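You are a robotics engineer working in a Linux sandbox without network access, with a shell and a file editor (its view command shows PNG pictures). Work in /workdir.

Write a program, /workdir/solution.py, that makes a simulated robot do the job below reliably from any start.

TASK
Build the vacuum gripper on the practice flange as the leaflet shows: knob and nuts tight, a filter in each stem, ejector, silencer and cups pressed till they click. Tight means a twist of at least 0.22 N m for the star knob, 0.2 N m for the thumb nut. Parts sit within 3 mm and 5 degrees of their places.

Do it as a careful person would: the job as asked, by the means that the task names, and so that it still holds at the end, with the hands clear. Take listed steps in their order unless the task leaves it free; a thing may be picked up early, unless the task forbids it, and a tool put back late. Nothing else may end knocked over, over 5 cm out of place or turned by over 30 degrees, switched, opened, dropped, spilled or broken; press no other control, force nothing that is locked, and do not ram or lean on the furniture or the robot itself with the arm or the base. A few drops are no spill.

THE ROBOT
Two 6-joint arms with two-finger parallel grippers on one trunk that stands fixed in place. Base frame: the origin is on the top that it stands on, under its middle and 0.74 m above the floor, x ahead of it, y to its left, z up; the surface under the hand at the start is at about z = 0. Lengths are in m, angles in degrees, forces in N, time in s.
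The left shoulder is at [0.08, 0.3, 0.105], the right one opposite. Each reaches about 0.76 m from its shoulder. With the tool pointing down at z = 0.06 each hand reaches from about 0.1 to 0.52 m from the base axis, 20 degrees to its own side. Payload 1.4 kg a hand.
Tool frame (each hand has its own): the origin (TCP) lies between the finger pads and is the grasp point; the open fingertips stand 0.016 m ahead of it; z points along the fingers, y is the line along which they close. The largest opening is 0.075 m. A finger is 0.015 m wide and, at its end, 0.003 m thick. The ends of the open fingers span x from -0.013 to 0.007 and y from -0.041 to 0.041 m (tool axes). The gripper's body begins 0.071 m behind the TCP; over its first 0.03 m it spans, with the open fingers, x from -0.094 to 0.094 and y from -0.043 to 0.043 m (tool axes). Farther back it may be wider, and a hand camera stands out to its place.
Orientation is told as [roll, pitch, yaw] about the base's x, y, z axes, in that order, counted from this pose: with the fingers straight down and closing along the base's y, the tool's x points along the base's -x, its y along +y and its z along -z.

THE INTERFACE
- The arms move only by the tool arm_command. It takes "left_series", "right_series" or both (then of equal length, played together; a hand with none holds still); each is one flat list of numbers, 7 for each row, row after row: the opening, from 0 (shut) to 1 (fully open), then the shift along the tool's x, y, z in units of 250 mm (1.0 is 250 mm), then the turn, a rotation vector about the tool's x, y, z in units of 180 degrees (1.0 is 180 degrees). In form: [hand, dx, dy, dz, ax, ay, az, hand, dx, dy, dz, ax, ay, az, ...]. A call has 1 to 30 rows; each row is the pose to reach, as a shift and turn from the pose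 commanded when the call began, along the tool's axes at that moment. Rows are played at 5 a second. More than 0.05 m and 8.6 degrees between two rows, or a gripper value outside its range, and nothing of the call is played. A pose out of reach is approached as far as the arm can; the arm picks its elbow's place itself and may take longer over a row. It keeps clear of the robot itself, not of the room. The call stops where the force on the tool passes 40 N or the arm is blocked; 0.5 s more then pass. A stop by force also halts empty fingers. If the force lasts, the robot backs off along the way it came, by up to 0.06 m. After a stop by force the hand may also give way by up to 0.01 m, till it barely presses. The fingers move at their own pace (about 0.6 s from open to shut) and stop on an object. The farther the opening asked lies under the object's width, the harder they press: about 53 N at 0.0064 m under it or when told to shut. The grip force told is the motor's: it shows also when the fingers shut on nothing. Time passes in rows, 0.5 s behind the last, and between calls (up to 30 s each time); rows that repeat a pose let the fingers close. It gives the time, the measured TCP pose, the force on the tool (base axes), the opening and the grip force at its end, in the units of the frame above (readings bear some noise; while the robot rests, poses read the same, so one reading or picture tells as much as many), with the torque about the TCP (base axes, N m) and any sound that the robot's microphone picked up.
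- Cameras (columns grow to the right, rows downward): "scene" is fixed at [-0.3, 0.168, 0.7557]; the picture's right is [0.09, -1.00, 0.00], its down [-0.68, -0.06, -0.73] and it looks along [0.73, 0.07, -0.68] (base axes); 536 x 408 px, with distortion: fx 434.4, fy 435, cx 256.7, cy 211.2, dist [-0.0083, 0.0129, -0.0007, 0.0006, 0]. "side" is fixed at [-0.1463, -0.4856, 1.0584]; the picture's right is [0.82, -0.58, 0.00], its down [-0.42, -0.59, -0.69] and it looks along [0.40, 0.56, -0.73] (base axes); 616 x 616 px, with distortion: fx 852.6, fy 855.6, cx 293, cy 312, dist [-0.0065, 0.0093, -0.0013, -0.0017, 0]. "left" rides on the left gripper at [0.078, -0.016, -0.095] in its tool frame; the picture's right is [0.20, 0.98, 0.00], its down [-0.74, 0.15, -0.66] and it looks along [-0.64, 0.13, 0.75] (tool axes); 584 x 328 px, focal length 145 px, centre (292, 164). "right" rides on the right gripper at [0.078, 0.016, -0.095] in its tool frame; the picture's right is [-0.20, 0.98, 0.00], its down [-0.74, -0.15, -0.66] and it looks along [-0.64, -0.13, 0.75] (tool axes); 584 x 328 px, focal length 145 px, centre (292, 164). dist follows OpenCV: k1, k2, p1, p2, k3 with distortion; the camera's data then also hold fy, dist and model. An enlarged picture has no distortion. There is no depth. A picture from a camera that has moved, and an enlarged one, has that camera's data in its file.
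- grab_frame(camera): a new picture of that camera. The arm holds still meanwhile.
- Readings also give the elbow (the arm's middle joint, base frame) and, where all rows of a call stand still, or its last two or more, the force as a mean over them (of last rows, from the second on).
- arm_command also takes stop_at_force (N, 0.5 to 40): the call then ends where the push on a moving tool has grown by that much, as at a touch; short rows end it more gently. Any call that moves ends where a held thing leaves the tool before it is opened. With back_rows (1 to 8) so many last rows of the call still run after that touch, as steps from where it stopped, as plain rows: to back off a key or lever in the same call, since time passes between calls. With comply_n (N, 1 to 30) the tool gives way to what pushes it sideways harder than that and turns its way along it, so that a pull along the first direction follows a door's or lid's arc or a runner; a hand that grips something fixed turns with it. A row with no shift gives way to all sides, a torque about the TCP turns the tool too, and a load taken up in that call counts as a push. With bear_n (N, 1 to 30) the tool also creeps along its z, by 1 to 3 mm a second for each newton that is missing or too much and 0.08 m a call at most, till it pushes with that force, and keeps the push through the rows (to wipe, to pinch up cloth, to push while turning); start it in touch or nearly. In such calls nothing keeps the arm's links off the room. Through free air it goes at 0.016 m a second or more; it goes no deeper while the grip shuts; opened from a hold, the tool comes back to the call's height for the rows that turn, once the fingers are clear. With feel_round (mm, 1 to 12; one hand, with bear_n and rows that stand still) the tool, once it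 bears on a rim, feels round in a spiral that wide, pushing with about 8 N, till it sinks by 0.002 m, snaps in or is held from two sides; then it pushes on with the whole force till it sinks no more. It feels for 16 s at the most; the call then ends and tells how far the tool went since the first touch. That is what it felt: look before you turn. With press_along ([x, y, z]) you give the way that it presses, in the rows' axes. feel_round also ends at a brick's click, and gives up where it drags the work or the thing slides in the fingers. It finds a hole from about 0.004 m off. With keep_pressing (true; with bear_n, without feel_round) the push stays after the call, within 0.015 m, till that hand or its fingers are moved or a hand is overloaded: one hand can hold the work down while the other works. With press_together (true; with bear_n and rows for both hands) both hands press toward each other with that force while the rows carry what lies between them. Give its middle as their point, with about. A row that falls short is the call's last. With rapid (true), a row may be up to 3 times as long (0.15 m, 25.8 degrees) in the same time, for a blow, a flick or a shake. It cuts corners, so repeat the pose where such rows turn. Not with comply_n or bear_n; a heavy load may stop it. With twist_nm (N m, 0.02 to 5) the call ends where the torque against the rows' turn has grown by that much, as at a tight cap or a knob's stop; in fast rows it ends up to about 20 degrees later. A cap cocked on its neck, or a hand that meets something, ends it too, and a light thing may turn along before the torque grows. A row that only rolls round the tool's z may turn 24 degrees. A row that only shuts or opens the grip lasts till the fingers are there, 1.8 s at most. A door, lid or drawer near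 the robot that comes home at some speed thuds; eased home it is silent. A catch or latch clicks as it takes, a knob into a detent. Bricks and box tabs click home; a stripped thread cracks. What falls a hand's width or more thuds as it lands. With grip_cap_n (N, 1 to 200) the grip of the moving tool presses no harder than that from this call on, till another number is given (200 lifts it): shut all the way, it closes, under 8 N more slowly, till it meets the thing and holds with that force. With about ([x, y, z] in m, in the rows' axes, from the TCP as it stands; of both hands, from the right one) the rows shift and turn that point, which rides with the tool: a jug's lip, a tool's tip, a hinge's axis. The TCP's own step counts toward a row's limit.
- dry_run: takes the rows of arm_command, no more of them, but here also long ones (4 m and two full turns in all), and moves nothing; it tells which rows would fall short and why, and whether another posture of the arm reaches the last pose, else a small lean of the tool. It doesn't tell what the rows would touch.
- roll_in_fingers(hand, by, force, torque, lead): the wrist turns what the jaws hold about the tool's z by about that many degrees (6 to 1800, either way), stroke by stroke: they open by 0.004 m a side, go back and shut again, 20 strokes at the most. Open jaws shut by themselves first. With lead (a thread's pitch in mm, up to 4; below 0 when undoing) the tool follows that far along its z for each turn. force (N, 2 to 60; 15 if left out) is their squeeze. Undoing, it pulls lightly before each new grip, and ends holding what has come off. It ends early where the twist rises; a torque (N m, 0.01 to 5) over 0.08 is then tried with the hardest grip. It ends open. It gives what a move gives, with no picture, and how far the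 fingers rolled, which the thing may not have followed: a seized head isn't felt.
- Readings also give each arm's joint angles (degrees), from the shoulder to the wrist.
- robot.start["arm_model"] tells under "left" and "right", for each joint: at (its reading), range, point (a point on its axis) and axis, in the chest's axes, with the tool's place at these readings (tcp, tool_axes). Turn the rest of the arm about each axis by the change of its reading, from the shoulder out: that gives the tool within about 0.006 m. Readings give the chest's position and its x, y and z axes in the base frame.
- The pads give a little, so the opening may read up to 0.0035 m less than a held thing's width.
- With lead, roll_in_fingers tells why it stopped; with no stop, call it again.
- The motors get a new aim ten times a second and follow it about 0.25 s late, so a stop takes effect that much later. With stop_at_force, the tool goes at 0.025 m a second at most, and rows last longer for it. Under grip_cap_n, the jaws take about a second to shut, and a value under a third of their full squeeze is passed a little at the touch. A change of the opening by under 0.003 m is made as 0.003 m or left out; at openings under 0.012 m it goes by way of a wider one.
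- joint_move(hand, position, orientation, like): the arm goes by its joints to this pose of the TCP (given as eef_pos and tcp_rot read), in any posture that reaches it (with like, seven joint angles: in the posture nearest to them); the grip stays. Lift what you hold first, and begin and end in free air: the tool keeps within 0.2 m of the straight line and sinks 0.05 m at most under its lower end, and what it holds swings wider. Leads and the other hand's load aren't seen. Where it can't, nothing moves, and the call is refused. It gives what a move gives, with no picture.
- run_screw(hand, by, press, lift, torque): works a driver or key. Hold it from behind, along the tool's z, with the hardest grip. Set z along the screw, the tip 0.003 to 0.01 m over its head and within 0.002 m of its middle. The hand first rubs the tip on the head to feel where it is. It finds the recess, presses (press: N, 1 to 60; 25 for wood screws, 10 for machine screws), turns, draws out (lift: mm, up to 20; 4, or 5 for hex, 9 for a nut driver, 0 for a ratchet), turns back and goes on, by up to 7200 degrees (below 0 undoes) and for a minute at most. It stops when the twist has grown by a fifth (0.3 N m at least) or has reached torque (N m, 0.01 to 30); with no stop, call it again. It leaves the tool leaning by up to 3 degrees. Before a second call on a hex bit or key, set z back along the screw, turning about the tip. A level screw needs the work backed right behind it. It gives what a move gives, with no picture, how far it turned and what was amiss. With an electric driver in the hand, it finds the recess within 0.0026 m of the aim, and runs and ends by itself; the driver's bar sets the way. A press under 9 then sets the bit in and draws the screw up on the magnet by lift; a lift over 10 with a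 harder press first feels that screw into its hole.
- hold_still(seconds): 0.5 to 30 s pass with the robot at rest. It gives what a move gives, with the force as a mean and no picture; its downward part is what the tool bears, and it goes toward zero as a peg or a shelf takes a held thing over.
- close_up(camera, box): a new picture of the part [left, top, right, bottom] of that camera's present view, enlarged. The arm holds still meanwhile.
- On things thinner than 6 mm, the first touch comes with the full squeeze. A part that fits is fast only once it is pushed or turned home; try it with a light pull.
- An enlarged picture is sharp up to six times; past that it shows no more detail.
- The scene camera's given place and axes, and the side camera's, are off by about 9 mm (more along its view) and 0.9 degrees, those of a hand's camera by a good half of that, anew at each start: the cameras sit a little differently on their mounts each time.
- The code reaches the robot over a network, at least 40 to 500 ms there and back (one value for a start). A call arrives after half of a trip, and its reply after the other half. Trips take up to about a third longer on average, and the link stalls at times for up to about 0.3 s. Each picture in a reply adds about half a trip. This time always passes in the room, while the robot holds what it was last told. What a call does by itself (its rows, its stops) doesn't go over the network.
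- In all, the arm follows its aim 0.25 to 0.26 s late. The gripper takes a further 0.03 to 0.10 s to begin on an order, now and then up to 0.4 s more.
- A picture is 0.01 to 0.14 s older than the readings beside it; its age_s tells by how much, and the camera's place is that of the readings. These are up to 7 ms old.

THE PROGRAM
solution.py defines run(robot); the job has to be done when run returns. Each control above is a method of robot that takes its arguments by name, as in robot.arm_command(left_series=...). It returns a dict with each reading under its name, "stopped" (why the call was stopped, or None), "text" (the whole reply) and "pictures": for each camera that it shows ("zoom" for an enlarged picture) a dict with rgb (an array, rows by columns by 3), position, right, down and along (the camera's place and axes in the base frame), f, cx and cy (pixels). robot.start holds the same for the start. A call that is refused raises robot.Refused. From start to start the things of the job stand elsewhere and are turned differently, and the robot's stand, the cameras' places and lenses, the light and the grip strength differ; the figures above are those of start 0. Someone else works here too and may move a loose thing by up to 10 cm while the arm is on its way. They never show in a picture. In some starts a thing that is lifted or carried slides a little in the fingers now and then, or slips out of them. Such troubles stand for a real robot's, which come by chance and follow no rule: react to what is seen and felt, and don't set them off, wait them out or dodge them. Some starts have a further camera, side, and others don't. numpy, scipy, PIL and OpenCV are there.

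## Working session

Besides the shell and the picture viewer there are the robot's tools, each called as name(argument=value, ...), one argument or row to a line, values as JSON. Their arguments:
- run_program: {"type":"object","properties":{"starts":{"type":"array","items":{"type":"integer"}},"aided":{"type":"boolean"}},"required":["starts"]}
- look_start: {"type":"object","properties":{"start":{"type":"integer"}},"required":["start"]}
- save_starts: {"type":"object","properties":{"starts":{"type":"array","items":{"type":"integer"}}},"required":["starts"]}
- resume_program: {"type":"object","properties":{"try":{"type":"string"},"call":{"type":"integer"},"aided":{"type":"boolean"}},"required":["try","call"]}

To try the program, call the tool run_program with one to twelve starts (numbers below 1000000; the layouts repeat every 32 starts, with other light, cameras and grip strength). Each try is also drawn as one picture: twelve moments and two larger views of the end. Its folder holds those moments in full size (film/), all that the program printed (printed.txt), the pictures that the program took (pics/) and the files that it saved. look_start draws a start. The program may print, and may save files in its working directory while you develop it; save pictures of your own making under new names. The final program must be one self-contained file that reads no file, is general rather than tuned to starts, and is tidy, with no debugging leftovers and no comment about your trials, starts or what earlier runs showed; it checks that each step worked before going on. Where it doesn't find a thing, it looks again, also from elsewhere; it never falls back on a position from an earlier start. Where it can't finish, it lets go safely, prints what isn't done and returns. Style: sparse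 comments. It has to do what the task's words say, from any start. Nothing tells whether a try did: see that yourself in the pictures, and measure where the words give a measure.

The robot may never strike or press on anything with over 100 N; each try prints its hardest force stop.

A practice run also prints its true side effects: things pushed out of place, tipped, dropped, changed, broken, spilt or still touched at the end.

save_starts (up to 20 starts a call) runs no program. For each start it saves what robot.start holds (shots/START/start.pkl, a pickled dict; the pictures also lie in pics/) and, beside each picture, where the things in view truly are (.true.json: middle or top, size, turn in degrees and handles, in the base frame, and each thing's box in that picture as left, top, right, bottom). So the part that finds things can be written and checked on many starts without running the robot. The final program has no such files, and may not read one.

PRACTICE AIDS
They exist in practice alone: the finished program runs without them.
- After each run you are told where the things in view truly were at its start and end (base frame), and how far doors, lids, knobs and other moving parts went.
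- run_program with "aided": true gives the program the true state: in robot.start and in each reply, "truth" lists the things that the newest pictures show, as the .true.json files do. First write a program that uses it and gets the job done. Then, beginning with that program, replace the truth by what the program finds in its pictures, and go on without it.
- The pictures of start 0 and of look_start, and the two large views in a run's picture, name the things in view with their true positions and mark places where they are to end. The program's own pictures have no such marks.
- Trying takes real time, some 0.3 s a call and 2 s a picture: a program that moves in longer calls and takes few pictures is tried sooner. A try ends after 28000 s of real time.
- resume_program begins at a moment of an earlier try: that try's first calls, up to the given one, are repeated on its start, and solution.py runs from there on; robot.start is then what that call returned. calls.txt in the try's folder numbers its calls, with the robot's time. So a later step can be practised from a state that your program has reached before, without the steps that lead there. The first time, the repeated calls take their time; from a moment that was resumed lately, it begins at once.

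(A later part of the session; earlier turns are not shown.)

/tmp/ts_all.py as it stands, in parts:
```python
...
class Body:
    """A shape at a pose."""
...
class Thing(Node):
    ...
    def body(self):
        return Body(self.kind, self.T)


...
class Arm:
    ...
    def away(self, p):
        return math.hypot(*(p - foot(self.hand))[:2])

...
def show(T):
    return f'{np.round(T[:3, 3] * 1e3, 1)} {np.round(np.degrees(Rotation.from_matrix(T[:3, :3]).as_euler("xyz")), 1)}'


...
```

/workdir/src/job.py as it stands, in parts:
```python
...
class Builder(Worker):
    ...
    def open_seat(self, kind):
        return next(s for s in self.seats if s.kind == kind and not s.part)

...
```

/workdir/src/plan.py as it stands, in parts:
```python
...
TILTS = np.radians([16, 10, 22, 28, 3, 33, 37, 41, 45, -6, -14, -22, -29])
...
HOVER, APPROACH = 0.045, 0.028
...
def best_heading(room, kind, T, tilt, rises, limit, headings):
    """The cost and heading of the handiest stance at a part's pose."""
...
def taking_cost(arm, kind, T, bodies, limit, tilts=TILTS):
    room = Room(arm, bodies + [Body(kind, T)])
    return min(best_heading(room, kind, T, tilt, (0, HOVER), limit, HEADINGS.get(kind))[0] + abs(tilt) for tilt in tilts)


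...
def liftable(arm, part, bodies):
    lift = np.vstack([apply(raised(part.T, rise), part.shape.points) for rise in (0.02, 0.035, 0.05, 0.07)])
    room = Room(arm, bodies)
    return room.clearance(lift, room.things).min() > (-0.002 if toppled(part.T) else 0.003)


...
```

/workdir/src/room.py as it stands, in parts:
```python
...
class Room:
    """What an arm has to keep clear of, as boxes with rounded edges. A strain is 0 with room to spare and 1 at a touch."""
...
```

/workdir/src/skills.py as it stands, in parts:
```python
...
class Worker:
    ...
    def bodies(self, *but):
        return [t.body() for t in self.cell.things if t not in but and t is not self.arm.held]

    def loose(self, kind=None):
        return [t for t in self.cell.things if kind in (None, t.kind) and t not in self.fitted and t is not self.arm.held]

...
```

```bash
cd /workdir && cat src/room.py; cat ts.py; ls runs/052_start101/*.pkl
```

```text
# ---------------------------------------------------------------- room for the arm

def balls(a, b, radius, n):
    return np.linspace([*a, radius], [*b, radius], n)


def placed(T, local):
    return np.column_stack([apply(T, local[:, :3]), local[:, 3]])


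def lowest(spheres):
    return (spheres[:, 2] - spheres[:, 3]).min()


def apart(a, b):
    return (np.linalg.norm(a[:, None, :3] - b[:, :3], axis=2) - a[:, 3:] - b[:, 3]).min()


def rims(spheres, eye, margin):
    """For each ball, points round its outline as seen from the eye."""
    sight = spheres[:, :3] - eye
    a = np.cross(sight, [0.1, 0.2, 1])
    b = np.cross(sight, a)
    turn = np.linspace(0, 2 * math.pi, 12, endpoint=False)[:, None, None]
    ring = np.cos(turn) * a / np.linalg.norm(a, axis=1)[:, None] + np.sin(turn) * b / np.linalg.norm(b, axis=1)[:, None]
    return np.moveaxis(spheres[:, :3] + ring * (spheres[:, 3:] + margin), 0, 1)


def finger_balls():
    z, x0, x1, y0, y1 = np.array(FINGER, float).T
    out = []
    for at in (11.5, 5, -2, -10, -18, -28, -38, -52):
        a, b, inner, outer = (np.interp(at, z, side) for side in (x0, x1, y0, y1))
        r = (outer - inner) / 2
        out.append(balls((a + r, inner + r, at), (b - r, inner + r, at), r, math.ceil((b - a) / (r + 5))))
    return np.vstack(out) * MM


FINGER_BALLS = finger_balls()
PALM_BALLS = np.vstack([balls((x, -32, -76), (x, 32, -76), 18, 4) for x in (-6, -31, -57, -82)]
                       + [balls((-44, 0, -105), (-44, 0, -150), 34, 3), [(-85, 0, -102, 22)]]) * MM
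MAST = np.vstack([balls((0, 0, 0.01), (0, 0, 0.06), 0.052, 3), balls((-0.01, 0, 0.11), (-0.16, 0, 0.54), 0.028, 16),
                  [(-0.15, 0, 0.6, 0.04), (-0.11, 0, 0.66, 0.11)]])
WRIST_MOTOR = np.array([-0.06, 0, 0.06])


def body_balls(hand):
    """The hand behind its fingers, and its camera, as balls (x, y, z, radius) in the tool frame."""
    camera = camera_place(hand)
    return np.vstack([PALM_BALLS, balls((-0.015, 0, -0.135), camera, 0.01, 7), [*camera, 0.019]])


def sole_balls(hand):
    """What meets the table first when the hand leans: the palm's corners, the fingers' heels and the camera."""
    corners = [(x, s * y, z, 0) for s in (-1, 1) for x, y, z in ((-94, 43, -71), (8, 43, -71), (-91, 23, -51))]
    return np.vstack([np.array(corners) * MM, [*camera_place(hand), 0.0145]])


def link_balls(hand, q):
    """Balls for the column and upper arm, and for the forearm and wrist."""
    base, shoulder, elbow, wrist, cross, _ = chain(hand, q)[0]
    crook = elbow + rz(q[0]) @ ry(q[1] + q[2]) @ [-0.06, 0, 0]
    motor = wrist + rz(q[0]) @ ry(q[1:4].sum()) @ WRIST_MOTOR
    heel, aside = base * [1, 1, 0.3], np.array([0, 0.06, 0])
    return (np.vstack([balls(heel - aside, heel + aside, 0.048, 2), balls(heel, base, 0.048, 3), balls(shoulder, elbow, 0.038, 7)]),
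            np.vstack([balls(elbow, crook, 0.052, 2), balls(crook, wrist, 0.036, 6), balls(wrist, cross, 0.044, 3), [[*motor, 0.05]]]))


SAFE_LOW = np.maximum(LOW, np.radians([-180, -180, 32, -180, -180, -180]))
LIFTS = np.radians([6, 12, 20, 30])
TUCKED = np.radians([[5, 85, 80, 0], [-22, 75, 85, 0]])


class Room:
    """What an arm has to keep clear of, as boxes with rounded edges. A strain is 0 with room to spare and 1 at a touch."""

    def __init__(self, arm, bodies):
        self.arm = arm
        solids = [(b.T, s) for b in list(bodies) + arm.cell.furniture() for s in b.shape.solids]
        spheres = np.vstack([MAST] + [a.balls() for a in arm.cell.arms if a is not arm])
        self.centres = np.vstack([[apply(T, s.centre) for T, s in solids], spheres[:, :3]])
        self.axes = np.array([T[:3, :3] for T, _ in solids] + [np.eye(3)] * len(spheres))
        self.sizes = np.array([[*(s.half - s.corner), (s.z1 - s.z0) / 2, s.corner, 0] for _, s in solids]
                              + [[0, 0, 0, 0, r + 0.012] for r in spheres[:, 3]])
        self.body, self.sole, self.things = body_balls(arm.hand), sole_balls(arm.hand), slice(len(solids))

    def gaps(self, spheres, among=slice(None)):
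        """From each box (rows) to each ball (columns)."""
        sizes = self.sizes[among]
        d = np.abs((spheres[:, :3] - self.centres[among, None]) @ self.axes[among]) - sizes[:, None, :3]
        x, y, z = d[..., 0], d[..., 1], d[..., 2]
        flat = np.hypot(np.maximum(x, 0), np.maximum(y, 0)) + np.minimum(np.maximum(x, y), 0) - sizes[:, 3:4]
        return np.hypot(np.maximum(flat, 0), np.maximum(z, 0)) + np.minimum(np.maximum(flat, z), 0) - sizes[:, 4:] - spheres[:, 3]

    def clearance(self, points, among=slice(None)):
        return self.gaps(np.column_stack([points, np.zeros(len(points))]), among).min(0)

    def crowding(self, q, T, width, margins, load=None):
        """The strain of the arm and what it carries, given the margins wanted for the fingers and for the rest."""
        finger = FINGER_BALLS + [0, width / 2, 0, 0]
        tips = np.vstack([finger, finger * [1, -1, 1, 1]] + ([] if load is None else [load]))
        hand = placed(T, np.vstack([tips, self.body]))
        margin = np.where(np.arange(len(hand)) < len(tips), *margins)
        upper, fore = link_balls(self.arm.hand, q)
        coarse = self.gaps(np.vstack([placed(T, np.array([[-0.02, 0, -0.05, 0.17]])), upper[-5:], fore]))
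        gaps = self.gaps(hand, coarse[:, 0] < 0).min(0, initial=1.0)
        level = lowest(placed(T, self.sole) if load is None else hand) / margins[1]
        own = min(apart(hand[len(tips):], upper) - 0.017, apart(hand[:len(tips)], upper[2:]) - 0.01) / 0.022
        return 1 - min(1.0, (gaps / margin).min(), level, coarse[:, 1:].min() / 0.035, own)

    def strain(self, T, width, rises=(0.0,), limit=math.inf):
        """The strain of a working pose and of those above it, with the joints' limits and the errors of a stretched elbow."""
        worst = 0.0
        for rise in rises:
            U = raised(T, rise)
            q = self.arm.tool.joints_for(U)
            slack = -1.0 if q is None else min(3 * (q - SAFE_LOW)[2], (q - LOW).min() * 3, (HIGH - q).min() * 4) / 0.6
            if slack < 0 or any(np.abs(q - refused).max() < 0.08 for refused in self.arm.refused):
                return math.inf
            unsure = q[2] < 0.75 and (abs(self.arm.tool.true_joints(q) - q)[2] - 0.22) / 0.08
            worst = max(worst, 1 - slack, 0.25 - 0.57 * (q - SAFE_LOW)[2], unsure, self.crowding(q, U, width, (0.008, 0.018)))
            if worst > limit:
                break
        return worst

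    def route(self, goal):
        """Joint vectors that lead to the goal with room to spare: straight, or by way of raised ones."""
        arm = self.arm
        load = np.zeros((0, 4))
        if arm.held:
            points = apply(arm.held.local, arm.held.shape.points[::1 + len(arm.held.shape.points) // 80])
            load = np.column_stack([points, np.zeros(len(points))])
        width = arm.width if arm.held else max(arm.width, arm.grip * OPENING)
        outs, ins = ([q] + [q - [0, a, 0, 0, 0, 0] for a in LIFTS] + [np.r_[q[0], tuck, q[5]] for tuck in TUCKED] for q in (arm.aim, goal))
        stations, known = outs + ins, {}
        tips = [forward(arm.hand, q) for q in stations]

        def length(a, b):
            d = gap(tips[a], tips[b])
            return max(np.linalg.norm(d[:3]) / 0.04, np.linalg.norm(d[3:]) / 0.135)

        def strains(a, b):
            if (a, b) not in known:
                n = math.ceil(1.6 * length(a, b)) + 1
                path = np.linspace(stations[a], stations[b], n + 1)[1:n + (b != len(outs))]
                known[a, b] = [self.crowding(q, arm.tool.model(q), width, (0.03, 0.035), load) for q in path]
            return known[a, b]

        def legs(i, j):
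            stops = list(dict.fromkeys([0, i, len(outs) + j, len(outs)]))
            return list(zip(stops, stops[1:]))

        best = (math.inf, None, None)
        ways = [legs(i, j) for i in range(len(outs)) for j in range(len(ins))]
        for rows, way in sorted((sum(length(*leg) + 1 for leg in way), way) for way in ways):
            if rows > best[0]:
                break
            met = np.array([0.0] + [s for leg in way for s in strains(*leg)])
            best = min(best, (rows + 40 * (met ** 4).sum() + 300 * (met > 0.9).sum(), met.max(), way))
        note('route', best[2], 'cost %.0f worst %.2f' % best[:2])
        if best[1] > max(1, self.crowding(arm.aim, arm.tool.model(arm.aim), width, (0.03, 0.035), load)):
            raise Trouble('there is no free way')
        return [stations[b] for _, b in best[2] for _ in range(2)]
"""Offline test of the stray finder on logged drops: ts.py run [checkpoints]"""
import sys, os, re, pickle, time, types, cv2, numpy as np
src=''.join(open(f'/workdir/src/{n}.py').read() for n in 'kin shapes vision world room arm find plan skills job dbg'.split())
m=types.ModuleType('solution'); sys.modules['solution']=m; g=m.__dict__; open('/tmp/ts_all.py','w').write(src); exec(compile(src,'/tmp/ts_all.py','exec'),g)
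run=sys.argv[1]; d=f'/workdir/runs/{run}'; L={n:(nm,a,r) for n,nm,a,r in pickle.load(open(d+'/log.pkl','rb'))}
os.makedirs('/tmp/ts',exist_ok=True); os.chdir('/tmp/ts'); g['SPY']=types.SimpleNamespace(n=0,clock=0); g['NOTES']=sys.stdout; g['KEEP']=False
def pic(n): p=list(L[n][2]['pictures'].values())[0]; return dict(p,rgb=cv2.imdecode(p['rgb'],1))
globals().update({k:g[k] for k in g if not k.startswith('__') and k not in('run','main','m')})
ims=[]
for mm in re.finditer(r'\[(\d+) \d+\] DROPPED (\w+)',open(d+'/notes.txt').read()):
    n,kind=int(mm[1]),mm[2]
    if len(sys.argv)>2 and str(n) not in sys.argv[2:] and kind not in sys.argv[2:]: continue
    b=g['restore'](run,n); cell=b.cell; cams={c.name:c for c in [b.arm.camera]+cell.fixed}
    print('=====',n,kind,[(np.round(np.array(t['centre'])*1e3).tolist(),t.get('tilt')) for t in L[n+1][2]['truth'] if t['name'].endswith(kind)])
    views=[cell.view(cams[L[k][1]['camera']],pic(k)) for k in range(n+1,n+5) if L[k][0]!='arm_command']
    for v in views: cell.match(v); v.T=v.camera.T
    for v in views[1:]:
        print('      --',v.camera.name)
        for q in stray_patches(cell,v,kind):
            if True:
                cell.snap=lambda *a:v; f=identify(cell,v.camera,kind,q)
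                if f is None or f.support[0]<0.6 or f.count[0]<45: continue
                q=f.bodies[0].middle()
                im=v.rgb[:,:,::-1].copy(); uv=f.samples()[0]
                for u,ok in zip(uv,getattr(f,'found',[0]*len(uv))): cv2.circle(im,tuple(int(x) for x in u*16),10,(0,255,255) if ok else (255,0,255),-1,cv2.LINE_AA,4)
                c=np.clip(v.project(q),0,[v.w,v.h]).astype(int); im=np.pad(im,((100,100),(100,100),(0,0)))[c[1]:c[1]+200,c[0]:c[0]+200].copy()
                cv2.putText(im,f'{n} {kind[:4]} {v.camera.name} {f.support[0]:.2f}/{f.count[0]}',(2,12),0,0.4,(0,0,255),1); cv2.putText(im,'%.0f %.0f %.0f L%.0f'%(*q*1e3,np.degrees(lean_of(f.bodies[0].T))),(2,195),0,0.45,(255,0,0),1); ims.append(im)
while len(ims)%8: ims.append(0*ims[0])
if ims: cv2.imwrite('/workdir/v/m.png',np.vstack([np.hstack(ims[i:i+8]) for i in range(0,len(ims),8)]))
runs/052_start101/ck_136.pkl
runs/052_start101/ck_161.pkl
runs/052_start101/ck_186.pkl
runs/052_start101/ck_211.pkl
runs/052_start101/ck_236.pkl
runs/052_start101/ck_265.pkl
runs/052_start101/ck_27.pkl
runs/052_start101/ck_292.pkl
runs/052_start101/ck_393.pkl
runs/052_start101/ck_502.pkl
runs/052_start101/ck_53.pkl
runs/052_start101/ck_543.pkl
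runs/052_start101/log.pkl
```

```bash
cd /workdir && cat > /tmp/a.py <<'E'
import sys
sys.argv=['ts.py','052_start101','none']; exec(open('/workdir/ts.py').read())
b=g['restore']('052_start101',543)
arm=b.arm
for t in b.cell.things: print(t.kind, show(t.T))
part=b.loose('ejector')[0]; seat=b.open_seat('ejector')
print('away',arm.away(part.p), 'liftable', liftable(arm,part.body(),b.bodies(part)))
here=Room(arm,b.bodies(part)+[part.body()]); there=Room(arm,b.bodies(part)+[Body('ejector',seat.T)])
rises=(0,seat.entry,seat.entry+APPROACH)
for tilt in sorted(TILTS):
    print(round(np.degrees(tilt)), best_heading(here,'ejector',part.T,tilt,(0,HOVER/2,HOVER),0.95,None), best_heading(there,'ejector',seat.T,tilt,rises,0.95,None))
print([taking_cost(arm,'ejector',part.T,b.bodies(part),l) for l in (0.6,0.85,0.95)])
o=[a for a in b.cell.arms if a is not arm][0]; print(np.degrees(o.aim))
E
python3 /tmp/a.py
```

```text
flange [282.3 149.9   0. ] [  0.   -0.2 -90.5]
keeper [282.7 236.8  62.1] [-0.1  0.1 89.8]
keeper [281.1  63.7  62.4] [-0.1  0.1 89.7]
cup [165.5 -26.5   0. ] [-0.1 -0.  -0. ]
cup [ 204.9 -100.1   -0.1] [-0. -0. -0.]
cup [ 285.3 -266.6   -0.2] [0.1 0.  0. ]
cup [ 191.1 -181.6   -0.1] [ 0.1 -0.  -0. ]
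knob [282.3 150.2  58.3] [-0.   0.2 38.6]
nut [282.7 237.5  70.1] [   0.    -0.1 -119.4]
frame [282.  150.3  42.3] [  0.   -0.1 -90.5]
nut [281.   63.2  70.5] [  0.1   0.1 132.5]
tray [ 427.5 -140.8    0.3] [ -0.2   0.1 -91.8]
stem [331.5  63.   58.5] [  0.   -0.2 -91.9]
stem [231.5  63.4  58.5] [   0.1   -0.  -101. ]
stem [333.2 236.9  58.3] [  0.   -0.1 -56.5]
stem [233.  237.7  58.2] [   0.1   -0.  -105.2]
filter [405.6 -44.    4.6] [ -0.2   0.1 -91.8]
filter [404.1 -92.1   4.6] [ -0.2   0.1 -91.8]
filter [ 402.5 -140.3    4.5] [ -0.2   0.1 -91.8]
filter [ 400.9 -188.4    4.6] [ -0.2   0.1 -91.8]
silencer [282.5 194.2  58.3] [ -0.1  -0.1 -44.3]
ejector [ 449.5 -238.1   14.1] [ -0.3   0.1 -91.8]
away 0.6642729170663692 liftable True
-29 (inf, 0.0) (np.float64(1.0100911815695122), np.float64(2.4294147769676004))
-22 (inf, 0.0) (np.float64(0.4043314175255076), np.float64(2.69121416476675))
-14 (inf, 0.0) (np.float64(0.3546426058908376), np.float64(2.69121416476675))
-6 (inf, 0.0) (np.float64(0.2599293057839477), np.float64(-0.18857910102389375))
3 (inf, 0.0) (np.float64(0.19776693262083933), np.float64(0.33501967457440507))
10 (inf, 0.0) (np.float64(0.1671798406319163), np.float64(0.5968190623735545))
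16 (inf, 0.0) (np.float64(0.13646581723742823), np.float64(0.8586184501727039))
22 (inf, 0.0) (np.float64(0.1367045191157763), np.float64(0.8586184501727039))
28 (inf, 0.0) (np.float64(0.13692082855009113), np.float64(0.8586184501727039))
33 (inf, 0.0) (np.float64(0.13707725845102015), np.float64(0.8586184501727039))
37 (inf, 0.0) (np.float64(0.13718341345767926), np.float64(0.8586184501727039))
41 (inf, 0.0) (np.float64(0.1372704940526398), np.float64(0.8586184501727039))
45 (inf, 0.0) (np.float64(0.13665201192847787), np.float64(0.8586184501727039))
[np.float64(inf), np.float64(inf), np.float64(inf)]
[-90. -22.  75.  85.   0.   0.]
```

```bash
cd /workdir && cat src/skills.py
```

```text
# ---------------------------------------------------------------- handling one part

STATIONS = [(0, -0.03), (0.2, 0.03), (-0.25, -0.05), (0.16, -0.15), (-0.27, 0.12), (0.36, -0.08), (0, -0.2), (0.4, 0.08),
            (-0.42, 0), (0.36, -0.25), (-0.25, -0.2), (0, 0.12)]
PECKS = np.array([(0, 0)] * 3 + [(1.1, 0), (-1.1, 0), (0, 1.1), (0, -1.1), (1.5, 1.5), (-1.5, -1.5), (1.5, -1.5), (-1.5, 1.5)]) * MM
SEEN, UNSEEN = 0.45, 0.3
LEANING = spread(1.2, 0.7, 11)


def in_hand(along, swing):
    """Spread of a held part: it may sit off along the pads (mm) and swing between them (degrees)."""
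    return np.diag([along * MM, 0.3 * MM, along * MM, *np.radians([0.5, swing, 0.5])])


class Worker:
    """One arm that finds, takes and fits parts."""

    def __init__(self, cell, arm):
        self.cell, self.arm = cell, arm
        self.fitted, self.home, self.leaflet_fit, self.begun = cell.all('flange'), None, 0.33, False
        self.pockets = [(kind, pose(np.array(at) * MM)) for kind, at in POCKETS]

    def bodies(self, *but):
        return [t.body() for t in self.cell.things if t not in but and t is not self.arm.held]

    def loose(self, kind=None):
        return [t for t in self.cell.things if kind in (None, t.kind) and t not in self.fitted and t is not self.arm.held]

    def go(self, T, width=None):
        if width is not None:
            self.arm.grip = width / OPENING
        self.arm.play(Room(self.arm, self.bodies()).route(self.arm.joints(T)))

    def look(self, part, margin=0.025, camera=None, play=None, things=None):
        """The part's support in a close-up, or None if too little of it shows."""
        suspect = part
        if play is None and part.parent in self.loose('tray'):
            suspect, play = part.parent, spread(4, 0, 0, 2)
        elif play is None:
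            play = in_hand(3, 5) if part is self.arm.held else spread(5, 0.3, 0.2, 4 * (part.kind in OBLONG or toppled(part.T)))
        at, radius = apply(part.T, part.shape.top * UP / 2), part.shape.radius if camera else min(part.shape.radius, 0.05)
        return self.cell.look(camera or self.arm.camera, at, radius + margin, suspect=suspect, play=play, things=things).get(part)

    def look_again(self, part, camera=None):
        """Looks for a part alone, which may have shifted or come to lean in its pocket."""
        return self.look(part, 0.04, camera, LEANING if part.parent else None, [part])

    def overlook(self, p, height=0.14):
        """Takes the hand's camera to where it sees a point."""
        arm, room = self.arm, Room(self.arm, self.bodies())
        ahead = rz(arm.bearing(p))[:, 0]
        for back, tilt in itertools.product((0.02, 0.06, -0.04, 0.1, 0.15, 0.2, 0.25, 0.3), np.radians([5, 20, 35, -10])):
            T = pose(p * [1, 1, 0] - back * ahead + height * UP, tool_axes(arm.bearing(p), tilt))
            if room.strain(T, OPENING, limit=0.2) < 0.2:
                return self.go(T, OPENING)
        raise Trouble('a place cannot be overlooked')

    def lacking(self):
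        return [kind for kind, count in COUNTS.items() if len(self.cell.all(kind)) < count]

    def forget(self, thing):
        if thing.kind == 'tray':
            self.pockets = [(t.kind, t.local) for t in self.cell.things if t.parent is thing]
        self.cell.forget(thing)

    def scan(self, camera, around):
        """Looks over a camera's whole view, drops what has gone and takes in what is new."""
        cell = self.cell
        view = cell.snap(camera)
        seen = cell.match(view)
        if self.leaflet_fit < 0.6:
            fit, T = find_leaflet(view, self.fitted[0])
            note('leaflet', camera.name, '%.2f' % fit, T is not None and show(T))
            if fit > self.leaflet_fit:
                self.leaflet_fit, cell.leaflets = fit, [T]
        for thing in self.loose():
            if thing in cell.things and seen.get(thing, 1) < SEEN and view.free(view.project(thing.p)):
                support = self.look_again(thing, camera)
                if support is not None and support < UNSEEN and not thing.parent:
                    note('gone', thing.kind, show(thing.T))
                    self.forget(thing)
        leads = []
        for kind in self.lacking():
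            view.T = camera.T
            if kind in RESTS and self.begun:
                leads += self.leads(view, kind, around) if cell.all('tray') else []
            elif kind in STOCK:
                for T in candidates(cell, view, kind, COUNTS[kind] + 2):
                    thing = kind in self.lacking() and confirm(cell, camera, kind, T)
                    if thing: note('found', kind, camera.name, show(thing.T))
                    for rider, local in self.pockets if thing and kind == 'tray' else ():
                        cell.add(rider, local.copy(), thing, spread(0.4, 0.2, 0.2))
        for lead in leads:
            self.follow(lead)

    def leads(self, view, kind, around):
        """Bodies that a camera takes for parts of a kind that have gone astray. Pale ones show only from near."""
        if RESTS[kind].colour == 'pale':
            view = self.cell.snap(view.camera, around, 0.11)
            self.cell.match(view)
        fits = (identify(self.cell, view.camera, kind, p) for p in stray_patches(self.cell, view, kind))
        return [fit.bodies[0] for fit in itertools.islice(filter(None, fits), COUNTS[kind] - len(self.cell.all(kind)))]

    def follow(self, lead):
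        """Looks down on a lead from near, and takes the part in as it shows from there."""
        if lead.kind in self.lacking():
            with contextlib.suppress(Trouble):
                self.overlook(lead.middle(), lead.middle()[2] + 0.08)
            self.cell.look(self.arm.camera)
            fit = identify(self.cell, self.arm.camera, lead.kind, lead.middle(), 5 if RESTS[lead.kind].colour == 'pale' else -10)
            if fit and all(np.linalg.norm(t.body().middle() - fit.bodies[0].middle()) > 0.01 for t in self.cell.all(lead.kind)):
                admit(self.cell, fit)
                note('found stray', lead.kind, show(self.cell.things[-1].T))

    def search(self, near=None):
        """Looks for what is lacking, from one place after another."""
        places = [apply(self.fitted[0].T, [x, y, 0]) for x, y in STATIONS]
        if near is not None:
            places = sorted(places + [near * [1, 1, 0]], key=lambda p: math.hypot(*(p - near)[:2]))
        for p in places:
            if not self.lacking():
                return
            try:
                self.overlook(p)
            except Trouble as trouble:
                note('no view', trouble)
                continue
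            for camera in [self.arm.camera] + self.cell.fixed:
                if self.lacking() or len(self.cell.leaflets) > 1:
                    self.scan(camera, p)

    def lose(self, part):
        place, tray = part.p, part.parent if part.parent in self.loose('tray') else None
        self.forget(tray if tray and (self.look(tray, camera=self.arm.camera) or 0) < SEEN else part)
        self.search(place)
        raise Trouble(f'the {part.kind} was not where it had been')

    def take(self, part, hold):
        """Comes down on a part and shuts the fingers on it."""
        arm, sizes, before = self.arm, PARTS[part.kind], part.T @ hold
        self.go(raised(before, HOVER), sizes.opening)
        if (self.look(part, 0.055) or 0) < SEEN and part not in self.fitted and (self.look_again(part) or 0) < UNSEEN:
            self.lose(part)
        if (np.linalg.norm(gap(before, part.T @ hold).reshape(2, 3), axis=1) > (0.012, 0.15)).any():
            raise Trouble(f'the {part.kind} has shifted')
        arm.line(raised(part.T @ hold, 0.027))
        arm.settle(raised(part.T @ hold, 0.025), 0.003, 1)
        self.look(part)
        arm.line(part.T @ hold)
        arm.settle(part.T @ hold, 0.0015)
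        note('take', part.kind, gap(arm.T, part.T @ hold)[:3] * 1e3, arm.force)
        arm.set_width(0, grip_cap_n=15 if part.kind == 'cup' else 200)
        if not 0.75 * sizes.width < arm.width < sizes.width + 0.008:
            raise Trouble(f'the fingers missed the {part.kind}')
        self.home = Seat(part.kind, part.local, part.parent, sizes.entry if part.parent else 0.0)
        self.home.grip = Grip(0, hold)
        local = inv(arm.T) @ part.T
        square = rot(np.cross(local[:3, :3] @ hold[:3, 1], [0, 1, 0]))
        self.cell.belief.attach(part, arm.tool, pose(local[:3, 3] * [1, 0, 1], square @ local[:3, :3]), in_hand(1.2, 1.5))
        arm.held = part
        note('took', part.kind, arm.width, show(part.local))

    def lift(self, part):
        arm = self.arm
        arm.line(pose(0.015 * (UP if toppled(part.T) else part.T[:3, 2])) @ arm.T, 0.005)
        arm.rise(HOVER - 0.015)
        if self.home.parent in self.loose('tray'):
            self.cell.belief.loosen(self.home.parent, spread(0.3, 0, 0, 0.1))
        self.look(part)
        note('lifted', show(part.local), arm.force)

    def insert(self, part, seat):
        """Lowers the held part into its seat, lined up by eye; where it meets a rim, it tries again a little aside."""
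        arm, entry = self.arm, seat.entry
        rest = PARTS[part.kind].rest if seat.final else 0.0

        def over(height, aside=(0, 0)):
            T = seat.T @ pose(R=rz(seat.grip.turn)) @ inv(part.local)
            return pose(rz(math.atan2(T[1, 1], T[0, 1]) - math.pi / 2) @ [*aside, height]) @ T

        def depth():
            note('  at', show(inv(seat.T) @ part.T), arm.force)
            return part.p[2] - seat.p[2]

        self.go(over(entry + APPROACH))
        self.look(part, 0.06)
        for attempt, aside in enumerate(PECKS):
            if entry:
                arm.line(over(entry + 0.007, aside))
                arm.settle(over(entry + 0.005, aside), 0.001, 1)
                for camera in self.cell.fixed if attempt == 1 or part.kind in OBLONG else ():
                    self.look(part, camera=camera)
                for _ in range(2):
                    self.look(part)
                    if arm.off(over(entry + 0.005, aside)) < 0.0007:
                        break
                    arm.settle(over(entry + 0.005, aside), 0.0007)
                depth()
                arm.line(over(entry - 0.010, aside), 0.0025)
                if depth() > entry - 0.004:
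                    continue
            arm.line(over(rest - 0.005, aside), 0.003)
            if depth() < rest + 0.0025 or not entry:
                return arm.line(raised(arm.T, -0.002))
        arm.line(over(entry + 0.02))
        raise Trouble(f'the {part.kind} does not go in')

    def leave(self, seat):
        """From here on the held part counts as standing in the seat."""
        part, self.arm.held = self.arm.held, None
        oblong = part.kind in OBLONG
        if seat.parent:
            local = seat.local @ pose(R=rz(seat.grip.turn))
            height = np.clip(part.p[2] - seat.p[2], 0, PARTS[part.kind].rest if seat.final else 0)
            self.cell.belief.attach(part, seat.parent, raised(local, height), spread(0.4, 2, 1, 1.2 * oblong))
        else:
            R = seat.T[:3, :3] if toppled(seat.T) else rz(yaw_of(part.T))
            self.cell.belief.attach(part, None, pose([*part.p[:2], seat.p[2]], R), spread(3, 0.3, 0.2, 2 * oblong))

    def let_go(self, kind):
        self.arm.set_width(PARTS[kind].opening)
        self.arm.rise(0.035)

    def screw(self, seat):
        """Runs the gripped part down its thread, stroke by stroke, and tightens it."""
        arm, part, grip = self.arm, seat.part, seat.grip
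        (pitch, tight), opening = THREADS[part.kind], PARTS[part.kind].opening
        hold = inv(part.local)
        self.leave(seat)

        def at(angle, push=0.0):
            return arm.joints(raised(seat.T @ pose(R=rz(grip.turn - angle)) @ hold, part.local[2, 3] - seat.local[2, 3] - push))

        def arc(a, b, push=0.0):
            return [at(angle, push) for angle in (*np.linspace(a, b, 2 + int(abs(b - a) / 0.13))[1:], b)]

        def turned():
            y = (seat.T @ pose(R=rz(grip.turn)) @ hold)[:3, 1]
            return (math.atan2(y[1], y[0]) - math.atan2(arm.T[1, 1], arm.T[0, 1]) + 1) % (2 * math.pi) - 1

        snug = False
        for stroke in range(round(9 * 2 * math.pi / grip.stroke) + 4):
            angle, twists = 0.0, []
            if not snug:
                snug = arm.play(arc(0, grip.stroke, 0.001), twist_nm=0.25) or arm.twist(seat.p) > 0.25
                angle = turned()
            while snug and angle < grip.stroke - (0.07 if twists else min(1.0, grip.stroke / 2)):
                angle += 0.07
                arm.play([at(angle)] * 2)
                twists.append(arm.twist(seat.p))
                if np.mean(([0] + twists)[-2:]) > tight or len(twists) >= 10 and np.mean(twists[-6:]) > 0.73 * tight:
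                    note('tight', np.array(twists))
                    return arm.play([at(turned())])
                snug = len(twists) < 6 or np.mean(twists[-4:]) > 0.12
            note('stroke', stroke, '%.0f' % math.degrees(angle), snug, '%.2f' % arm.twist(seat.p), np.array(twists), arm.force, arm.width, show(part.local))
            part.local[2, 3] = max(seat.local[2, 3], part.local[2, 3] - pitch * angle / (2 * math.pi))
            self.cell.belief.loosen(part, spread(0, 0.3))
            if twists:
                arm.play([at(turned())])
            arm.set_width(opening)
            hold = grip.hold
            arm.play(arc(angle, 0)[1::2] + [at(0)] * 2, rapid=True)
            if stroke % 5 < 2:
                self.look(part, play=spread(0.3, 3, 1))
                arm.play([at(0)] * 2)
            arm.set_width(0)
            if arm.width < 0.75 * PARTS[part.kind].width:
                raise Trouble(f'the fingers missed the {part.kind}')
        raise Trouble(f'the {part.kind} does not get tight')

    def press(self, seat):
        """Presses the gripped part home; if it slides in the fingers instead, their tips press on its top."""
        arm, part, cell = self.arm, seat.part, self.cell
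        self.leave(seat)
        cell.heard.clear()
        arm.set_width(0, grip_cap_n=200)
        arm.press(seat.p)
        if not cell.clicked():
            self.let_go(part.kind)
            self.look(part, play=spread(0.5, 3, 2))
            hold = seat.grip.hold
            tips = pose(part.p + (part.shape.top - PARTS[part.kind].floor) * UP, rz(yaw_of(part.T))) @ hold
            arm.set_width(0.026 if part.kind == 'cup' else 0.004)
            arm.settle(raised(tips, 0.006), 0.001)
            arm.line(raised(tips, -0.006 if part.kind == 'cup' else -0.002), 0.002)
            arm.press(seat.p)
            arm.rise(0.012)
        if not cell.clicked():
            raise Trouble(f'the {part.kind} does not click')

    def drag(self, keeper, way):
        """Hooks a keeper that lies too far to be gripped and draws it nearer."""
        arm = self.arm

        def hook(height):
            return hook_pose(arm, hook_point(arm, keeper) + height * UP, *way.angles)

        for _ in range(3):
            self.go(nudged(hook(0.05), np.r_[-0.03 * rz(arm.bearing(keeper.p))[:, 0], 0, 0, 0]), 0.03)
            if (self.look(keeper, 0.07) or 0) < UNSEEN and (self.look(keeper, 0.03) or 0) < UNSEEN:
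                self.lose(keeper)
            before, way = way.angles, plan_drag(arm, keeper, self.bodies(keeper), way.play / 2, way.angles[2])
            if not way:
                raise Trouble('the keeper cannot be hooked')
            if np.abs(np.subtract(before, way.angles)).max() < 0.2:
                break
        arm.set_width(0)
        arm.line(hook(0.022))
        arm.settle(hook(0.02), 0.001, 1)
        self.look(keeper, 0.04)
        arm.settle(hook(0.015), 0.001)
        arm.line(hook(0), 0.004)
        dip, shift = 0.0, (hook_point(arm, keeper) - way.tips[0]) * [1, 1, 0]
        for tip in way.tips[1:]:
            arm.line(nudged(eased(arm, way.tips[0], tip, *way.angles), np.r_[shift - dip * UP, 0, 0, 0]), 0.007)
            dip = np.clip(dip + 0.6 * (apply(arm.T, HOOK)[2] - tip[2]), 0, 0.006)
            note('  drawn', tip * 1e3, apply(arm.T, HOOK) * 1e3, arm.force)
        arm.line(nudged(arm.T, np.r_[-0.012 * arm.T[:3, 2] + 0.004 * UP, 0, 0, 0]), 0.004)
        arm.rise(0.04)
        self.cell.forget(keeper)
        self.search(way.end[:3, 3])
```

```bash
cd /workdir && cat src/arm.py
```

```text
# ---------------------------------------------------------------- the arms and the cameras

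OPENING = 0.075
SHAKE = np.radians([0.8, 0.8, -1.0, 1.0, 0.5, 0.5])
FRICTION = np.radians([0.2, 0.35, 0.35, 0.35, 0.2, 0.2])
STIFFNESS = np.array([80, 80, 80, 10, 10, 10.0])
PRESSES = (19, 21.5, 24, 26.5, 29, 31)
FADE = [1.1, -1.0, 0.9, -0.8, 0.7, -0.6, 0.5, -0.35, 0.2, 0, 0]
LEAFLET = pose([0, 0, 0.139], rx(math.radians(60)))
WALL = pose([0, 0.51, 0])


def shares(hand, a, b, pace):
    """Shares of the way between two joint vectors that keep each row within the robot's limits."""
    n = 8 if np.abs(a - b).max() > 0.1 else 1
    probes = [forward(hand, a + (b - a) * k / n) for k in range(n + 1)]
    steps = np.array([gap(A, B) for A, B in zip(probes, probes[1:])])
    rows = max(np.linalg.norm(steps[:, :3], axis=1).max() / 0.04, np.linalg.norm(steps[:, 3:], axis=1).max() / 0.135)
    n = max(1, math.ceil(n * rows / pace))
    return np.arange(1, n + 1) / n


class Arm:
    def __init__(self, cell, hand):
        self.cell, self.hand, self.grip, self.held, self.refused = cell, hand, 1.0, None, []
        belief, start = cell.belief, cell.robot.start
        self.tool = Tool(hand, *self.reading(start))
        belief.add(self.tool, self.tool.first_spread())
        self.camera = belief.add(Camera(hand, start['pictures'][hand], self.tool), spread(3.5, 3.5, 0.5, 0.5))
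        self.fingers = [belief.add(Thing(kind, np.eye(4), self.tool), spread(0.1)) for kind in ('finger+', 'finger-')]
        self.take(start)
        self.bias = np.zeros(6)
        self.resume()

    def reading(self, reply):
        h = self.hand
        read, told = pose(reply[h + '_eef_pos'], rpy_to_R(reply[h + '_tcp_rot'])), joints_of(h, reply[h + '_joint angles'])
        q = inverse(h, read)
        return read, q if q is not None and np.abs(q - told).max() < 0.01 else told

    def take(self, reply):
        h = self.hand
        self.cell.belief.moved(self.tool, *self.reading(reply))
        self.width = reply[h + '_gripper_width']
        self.force, self.torque = np.array(reply[h + '_wrist_force']), np.array(reply[h + '_wrist_torque'])
        for finger, sign in zip(self.fingers, (1, -1)):
            finger.local[1, 3] = sign * self.width / 2

    def resume(self):
        """The robot has taken its measured pose for the commanded one."""
        self.command, self.aim = self.tool.read, self.tool.q - self.bias

    @property
    def T(self):
        return self.tool.T

    def bearing(self, p):
        return math.atan2(p[1] - foot(self.hand)[1], p[0] - foot(self.hand)[0])

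    def away(self, p):
        return math.hypot(*(p - foot(self.hand))[:2])

    def balls(self):
        return np.vstack([*link_balls(self.hand, self.tool.q), placed(self.T, body_balls(self.hand))])

    def twist(self, p):
        """Torque on the tool about the upright through a point."""
        return float((self.torque + np.cross(self.tool.p - p, self.force))[2])

    def joints(self, T):
        q = self.tool.joints_for(T)
        if q is None or (q < LOW).any() or (q > HIGH).any():
            raise Trouble('a pose lies out of reach')
        return q

    def play(self, path, width=None, **options):
        """Commands a row for each joint vector, more where they lie far apart. True if a twist ended it."""
        if width is not None:
            self.grip = min(1.0, width / OPENING)
        rows, pace = [], 2 if options.get('rapid') else 1
        for a, b in zip([self.aim, *path], path):
            rows += [a + (b - a) * s for s in shares(self.hand, a + self.bias, b + self.bias, pace)]
        for k in range(0, len(rows), 30):
            series = []
            for q in rows[k:k + 30]:
                D = inv(self.command) @ forward(self.hand, q + self.bias)
                series += [self.grip, *(D[:3, 3] / 0.25), *(rotvec(D[:3, :3]) / math.pi)]
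            reply = self.cell.call('arm_command', **{self.hand + '_series': [round(float(v), 6) for v in series]}, **options)
            self.command, self.aim = forward(self.hand, q + self.bias), q
            stopped = reply['stopped'] or reply.get(self.hand + ' hand out of reach, approached as far as the arm can')
            if stopped:
                if 'measured one' not in stopped:
                    self.take_stand(reply)
                if 'would meet' in stopped:
                    self.refused.append(q)
                self.resume()
                if 'twist_nm' in options and 'torque' in stopped:
                    return True
                raise Trouble(f'the arm stopped ({stopped})')
        if self.held and self.width < 0.6 * PARTS[self.held.kind].width:
            raise Trouble(f'the {self.held.kind} left the fingers')
        return False

    def take_stand(self, reply):
        """Makes the measured pose the commanded one, after a call that left the two apart."""
        h = self.hand
        with contextlib.suppress(Trouble):
            self.cell.call('joint_move', hand=h, position=reply[h + '_eef_pos'], orientation=reply[h + '_tcp_rot'], like=reply[h + '_joint angles'])

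    def straight(self, T, step):
        start = self.tool.model(self.aim)
        d = gap(start, T)
        n = max(1, math.ceil(max(np.linalg.norm(d[:3]) / step, np.linalg.norm(d[3:]) / 0.1)))
        return [self.joints(between(start, T, k / n)) for k in range(1, n + 1)]

    def line(self, T, step=0.012):
        """A straight move, each joint led by as much as its friction holds it back."""
        path = self.straight(T, step)
        lead = FRICTION * np.tanh((path[-1] - self.tool.q) / FRICTION)
        self.play([q + lead for q in path + path[-1:]])

    def off(self, T):
        return np.linalg.norm(gap(self.T, T)[:3] * [1, 1, 0.4])

    def settle(self, T, within, tries=2):
        """Goes to a near pose with a fading shake, which leaves the joints in the middle of their friction."""
        for _ in range(tries):
            if self.off(T) < within:
                return
            *path, q = self.straight(T, 0.012)
            self.play(path + [q + a * SHAKE for a in FADE])
            miss = 0.7 * np.clip(q - self.tool.q, -0.03, 0.03)
            self.bias, self.aim = self.bias + miss, self.aim - miss

    def set_width(self, width, **options):
        self.play([self.aim], width, **options)

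    def rise(self, height):
        """Goes up, drawing back as far as its reach demands."""
        back = rz(self.bearing(self.tool.p))[:, 0]
        for drawn in np.arange(0, 0.1, 0.005):
            T = nudged(raised(self.T, height), np.r_[-drawn * back, 0, 0, 0])
            q = self.tool.joints_for(T)
            if q is not None and (q < HIGH).all() and (q > LOW).all():
                return self.line(T)
        self.play([self.aim - [0, height / 0.35, 0, 0, 0, 0]])

    def give(self, q, at):
        """How far the joints' springs yield for each newton that pushes up at a point."""
        points, axes, _ = chain(self.hand, q)
        return -turns(axes, at - points)[2] / STIFFNESS

    def can_press(self, T, at):
        """Whether the command for the hardest push from a pose stays near it, and clear of the arm itself."""
        q = self.tool.joints_for(T)
        if q is None:
            return False
        far = q + PRESSES[-1] * self.give(q, at)
        clear = apart(placed(forward(self.hand, far), body_balls(self.hand)), link_balls(self.hand, far)[0]) > 0.022
        return clear and abs(far - q)[3:5].max() < 0.35 and (far > LOW).all() and (far < HIGH).all()

    def press(self, at):
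        """Pushes down at a point with growing force, through the joints' springs, till a click."""
        rest, before = self.tool.q - self.bias, 0
        give = self.give(rest, at)
        for force in PRESSES:
            self.play([rest + f * give for f in (*np.arange(before + 4, force, 4), force, force)])
            before = force
            note('press', force, self.force, self.width, self.cell.heard)
            if self.cell.clicked():
                break
        self.play([rest + f * give for f in (0.6 * before, 0.3 * before, 0)])


class Cell:
    """The robot, and what it believes about itself and the things around it."""

    def __init__(self, robot):
        self.robot, self.belief, self.things, self.heard = robot, Belief(), [], []
        self.leaflets = [pose([x, 0.26, 0]) for x in (-0.06, 0.09)]
        pictures = robot.start['pictures']
        self.arms = [Arm(self, hand) for hand in SIDE]
        self.fixed = [self.belief.add(Camera(name, pictures[name]), spread(6, 6, 0.6, 0.6)) for name in ('side', 'scene') if name in pictures]

    def call(self, name, **arguments):
        try:
            reply = getattr(self.robot, name)(**arguments)
        except self.robot.Refused as refusal:
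            raise Trouble(f'{name} was refused ({refusal})') from None
        if 'left_eef_pos' in reply:
            for arm in self.arms:
                arm.take(reply)
        if reply.get('heard'):
            self.heard.append(str(reply['heard']))
        return reply

    def clicked(self):
        return any('snap' in sound or 'click' in sound for sound in self.heard)

    def add(self, kind, local, parent, doubt):
        self.things.append(self.belief.add(Thing(kind, local, parent), doubt))
        return self.things[-1]

    def forget(self, thing):
        for rider in [t for t in self.things if t.parent is thing]:
            self.forget(rider)
        self.things.remove(thing)
        self.belief.remove(thing)

    def all(self, kind):
        return [t for t in self.things if t.kind == kind]

    def furniture(self):
        """The arms' plinths, the wall behind the flange, and the leaflet wherever it may stand."""
        bodies = [Body('plinth', pose(foot(hand) * [1, 1, 0])) for hand in SIDE]
        for flange in self.all('flange'):
            bodies += [Body('wall', flange.T @ WALL)] + [Body('leaflet', flange.T @ T @ LEAFLET) for T in self.leaflets]
        return bodies

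    def hands(self, but=()):
        return [b for arm in self.arms for b in [f.body() for f in arm.fingers if f not in but] + [Body('palm', arm.T)]]

    def view(self, camera, picture):
        view = View(picture, camera.lens.white)
        if camera.parent:
            self.belief.moved(camera.parent, camera.reading(view), camera.parent.q)
        view.camera, view.T = camera, camera.T
        spheres = [MAST] + [link_balls(a.hand, a.tool.q)[0] if a.camera is camera else a.balls() for a in self.arms]
        view.blocked = view.outlines(rims(np.vstack(spheres), camera.p, 0.008))
        return view

    def snap(self, camera, at=None, radius=0.05):
        if at is None:
            return self.view(camera, self.call('grab_frame', camera=camera.name)['pictures'][camera.name])
        box = camera.box(at + radius * np.vstack([np.eye(3), -np.eye(3)]), 6)
        return self.view(camera, self.call('close_up', camera=camera.name, box=box)['pictures']['zoom'])

    def in_view(self, view, scale=0.0):
        """The things in the picture that show with at least so many pixels to the millimetre."""
        def shows(thing):
            C = apply(inv(view.T) @ thing.T, thing.shape.points)
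            return ((C[:, 2] > 0.03) & view.free(view.pixels(C)) & (view.f[0] * MM > scale * np.linalg.norm(C, axis=1))).any()
        return [t for t in self.things if shows(t)]

    def fit(self, view, things, wide=True):
        others = [t.body() for t in self.in_view(view) if t not in things]
        return self.belief.fit(view, things, others + self.hands(things), wide)

    def match(self, view, suspect=None, play=None, things=None):
        """Takes in what the view shows, and gives the support of each thing that should show; none has any in an unsound fit.
        A suspect thing may have shifted by the given play."""
        things = things or self.in_view(view, 0.3)
        if not things:
            return {}
        fit = self.fit(view, things)
        k = things.index(suspect) if suspect in things else None
        if k is not None and fit.count[k] >= 12 and fit.support[k] < 0.8:
            before = self.belief.P.copy()
            self.belief.loosen(suspect, play)
            other = self.fit(view, things)
            note('   loosened', suspect.kind, '%.2f -> %.2f' % (fit.support[k], other.support[k]))
            if other.sound() and other.support[k] > max(0.55, fit.support[k] + 0.15):
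                fit = other
            else:
                self.belief.P = before
        draw(fit, things)
        if fit.sound():
            self.belief.accept(fit)
            view.T = view.camera.T
        return {t: s * fit.sound() for t, s, n in zip(things, fit.support, fit.count) if n >= 12}

    def look(self, camera, at=None, radius=0.05, **options):
        return self.match(self.snap(camera, at, radius), **options)
```

```bash
cd /workdir && cat src/world.py
```

```text
# ---------------------------------------------------------------- one Kalman filter over arms, cameras and things

class Node:
    """A pose, local to a parent's; its six error terms are a shift and a turn in the parent's axes."""
    size = 6

    def __init__(self, local, parent=None):
        self.local, self.parent = local, parent

    @property
    def T(self):
        return self.local if self.parent is None else self.parent.T @ self.local

    @property
    def p(self):
        return self.T[:3, 3]

    def motion(self, n, at):
        """Shift (of the point at) and turn of this node for each term of the state."""
        J = np.zeros((6, n)) if self.parent is None else self.parent.motion(n, at)
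        R = np.eye(3) if self.parent is None else self.parent.T[:3, :3]
        J[:, self.terms] = np.hstack([np.vstack([R, 0 * R]), turns(R.T, at - self.p)])
        return J

    def correct(self, x):
        self.local = nudged(self.local, x)


def turns(axes, arms):
    return np.hstack([np.cross(axes, arms), axes]).T


class Thing(Node):
    def __init__(self, kind, local, parent=None):
        super().__init__(local, parent)
        self.kind, self.shape = kind, SHAPES[kind]

    def body(self):
        return Body(self.kind, self.T)


class Camera(Node):
    def __init__(self, name, picture, parent=None):
        self.name, self.lens = name, View(picture)
        self.mount = self.lens.T
        if parent:
            self.mount = pose(camera_place(name), parent.read[:3, :3].T @ self.lens.T[:3, :3])
            self.offset = self.lens.T[:3, 3] - apply(parent.read, camera_place(name))
        super().__init__(self.mount, parent)

    def reading(self, view):
        """The tool's reading when a hand's picture was taken; the two differ by an offset in base axes."""
        T = view.T @ inv(self.mount)
        self.offset += 0.3 * np.clip(T[:3, 3] - self.parent.read[:3, 3] - self.offset, -0.0005, 0.0005)
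        return pose(T[:3, 3] - self.offset, T[:3, :3])

    def box(self, points, most):
        """The part of the picture that holds the points, enlarged so many times at most."""
        lens = self.lens
        size = np.array([lens.w, lens.h])
        uv = np.clip(lens.pixels(apply(inv(self.T), points)), 0, size)
        extent = size * np.clip((np.ptp(uv, axis=0) / size).max(), 1 / most, 1)
        corner = np.clip((uv.min(0) + uv.max(0) - extent) / 2, 0, size - extent)
        return [int(round(v)) for v in (*corner, *(corner + extent))]


MID = np.radians([0, 45, 80, 45, 0, 0])
STRAIGHTEST = math.radians(22)
MASSES = np.array([[0, 0, 0, 0], [1, 0.8, 0.4, 0.7], [0, 1.4, 0.7, 1.2], [0, 0, 2.4, 4.2], [0, 0, 0, 10], [0, 0, 0, 0]])
WOBBLE = np.diag(spread(0.9, 0.8, 0.2, 0.2))


class Tool(Node):
    """The true tool pose. Terms: a shift that the joints make up, the base's lean, the joints' offsets,
    gains and sags, and a wobble that fades as the arm moves."""
    size = 30
    prior = np.concatenate([np.diag(spread(3.5, 3.5, 0.8, 0.6)), np.radians([1.0, 1.0, 1.2, 2.5, 1.8, 2]), np.full(6, 0.004),
                            np.radians([0, 0.7, 0.7, 0.7, 0.5, 0]), WOBBLE])

    def __init__(self, hand, read, q):
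        super().__init__(None)
        self.hand, self.values = hand, np.zeros(self.size)
        self.set_reading(read, q)

    def first_spread(self):
        """Whatever the joints' errors, the tool starts within millimetres of its reading."""
        S = np.diag(self.prior)
        S[:3, 3:24] -= self.own_motion(self.p)[:3, 3:24] * self.prior[3:24]
        return S

    def joint_terms(self, q):
        points, axes, T = chain(self.hand, q)
        J = turns(axes, T[:3, 3] - points)
        shift = np.linalg.solve(J.T @ J + 0.011 ** 2 * np.eye(6), J.T[:, :3])
        arms = MASSES @ np.vstack([points[2:5], apply(T, [-CRANK, 0, -0.1])]) - MASSES.sum(1)[:, None] * points
        sag = arms[:, 0] * axes[:, 1] - arms[:, 1] * axes[:, 0]
        return np.hstack([shift, np.zeros((6, 3)), np.eye(6), np.diag(q - MID), np.diag(sag)])

    def true_joints(self, q):
        return q + self.joint_terms(q) @ self.values[:24]

    def model(self, q):
        T = forward(self.hand, self.true_joints(q))
        return nudged(nudged(T, np.r_[0, 0, 0, self.values[3:6]], foot(self.hand)), self.values[24:])

    def set_reading(self, read, q):
        self.read, self.q = read, q
        self.local = self.model(q) @ inv(forward(self.hand, q)) @ read

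    def joints_for(self, T):
        """The joint readings at which the tool truly has this pose, or None."""
        goal = inverse(self.hand, nudged(nudged(T, -self.values[24:]), np.r_[0, 0, 0, -self.values[3:6]], foot(self.hand)))
        if goal is None or goal[2] < STRAIGHTEST:
            return None
        q = goal + max(0, 0.8 - goal[2]) * np.array([0, -0.5, 1, -0.5, 0, 0])
        for turn in range(24):
            miss = goal - self.true_joints(q)
            q = q + (miss if turn < 5 else miss / 2)
            if np.abs(miss).max() < 3e-4:
                return q
        return None

    def own_motion(self, at):
        points, axes, _ = chain(self.hand, self.true_joints(self.q))
        J = turns(axes, at - points) @ self.joint_terms(self.q)
        J[:, 3:6] = turns(np.eye(3), at - foot(self.hand))
        return np.hstack([J, np.eye(6)[:, :3], turns(np.eye(3), at - self.p)])

    def motion(self, n, at):
        J = np.zeros((6, n))
        J[:, self.terms] = self.own_motion(at)
        return J

    def correct(self, x):
        self.values = self.values + x
        self.set_reading(self.read, self.q)


class Belief:
    def __init__(self):
        self.nodes, self.P = [], np.zeros((0, 0))

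    def add(self, node, spread):
        n = len(self.P)
        node.terms = slice(n, n + node.size)
        self.nodes.append(node)
        self.P = np.pad(self.P, (0, node.size))
        self.loosen(node, spread)
        return node

    def loosen(self, node, spread):
        self.P[node.terms, node.terms] += spread @ spread.T

    def remove(self, node):
        keep = np.r_[:node.terms.start, node.terms.stop:len(self.P)]
        self.P, self.nodes = self.P[np.ix_(keep, keep)], [n for n in self.nodes if n is not node]
        for later in self.nodes:
            if later.terms.start > node.terms.start:
                later.terms = slice(later.terms.start - node.size, later.terms.stop - node.size)

    def sighted(self, node, camera, oblong):
        """A new node on the table was placed by a camera's picture, so it shares that camera's errors."""
        J, sight = camera.motion(len(self.P), node.p), node.p - camera.p
        A = np.eye(len(self.P))
        A[node.terms] += np.vstack([J[:3] - np.outer(sight / sight[2], J[2]), 0 * J[:2], oblong * J[5]])
        self.P = A @ self.P @ A.T

    def attach(self, node, parent, local, spread):
        node.parent, node.local = parent, local
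        self.P[node.terms], self.P[:, node.terms] = 0, 0
        self.loosen(node, spread)

    def moved(self, tool, read, q):
        way = np.abs(q - tool.q) @ [0.45, 0.45, 0.35, 0.2, 0.15, 0.08]
        keep = math.exp(-way / 0.25 - 0.03 * min(1.0, way / 0.002))
        wobble = slice(tool.terms.stop - 6, tool.terms.stop)
        self.P[wobble] *= keep
        self.P[:, wobble] *= keep
        self.P[wobble, wobble] += np.diag((1 - keep ** 2) * WOBBLE ** 2)
        tool.values[-6:] *= keep
        tool.set_reading(read, q)

    def relative(self, node, other):
        n = len(self.P)
        return node.motion(n, node.p) - other.motion(n, node.p)

    def doubt(self, node, other):
        """How far, at one sigma, a node's place may be off as seen from another."""
        J = self.relative(node, other)[:3]
        return math.sqrt(np.linalg.eigvalsh(J @ self.P @ J.T)[-1])

    def fit(self, view, things, others, wide):
        """Fits things to a view within the present doubt; the result can then be accepted."""
        camera = view.camera
        view.T = camera.T
        J = np.vstack([self.relative(t, camera) for t in things])
        C = J @ self.P @ J.T
        for k, thing in enumerate(things):
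            sight = np.r_[thing.p - camera.p, 0, 0, 0]
            floor = spread(0.08, 0.08, 0.1, 0.05)
            C[6 * k:6 * k + 6, 6 * k:6 * k + 6] += floor @ floor + np.outer(sight, sight) * 0.002 ** 2
        root = np.linalg.cholesky(C)
        fit = Fit(view, [t.body() for t in things], root, others, wide)
        fit.gain = np.linalg.solve(root, J @ self.P).T
        return fit

    def accept(self, fit):
        x = fit.gain @ fit.x
        self.P = self.P - fit.gain @ (np.eye(len(fit.x)) - fit.cov) @ fit.gain.T
        for node in self.nodes:
            node.correct(x[node.terms])
```

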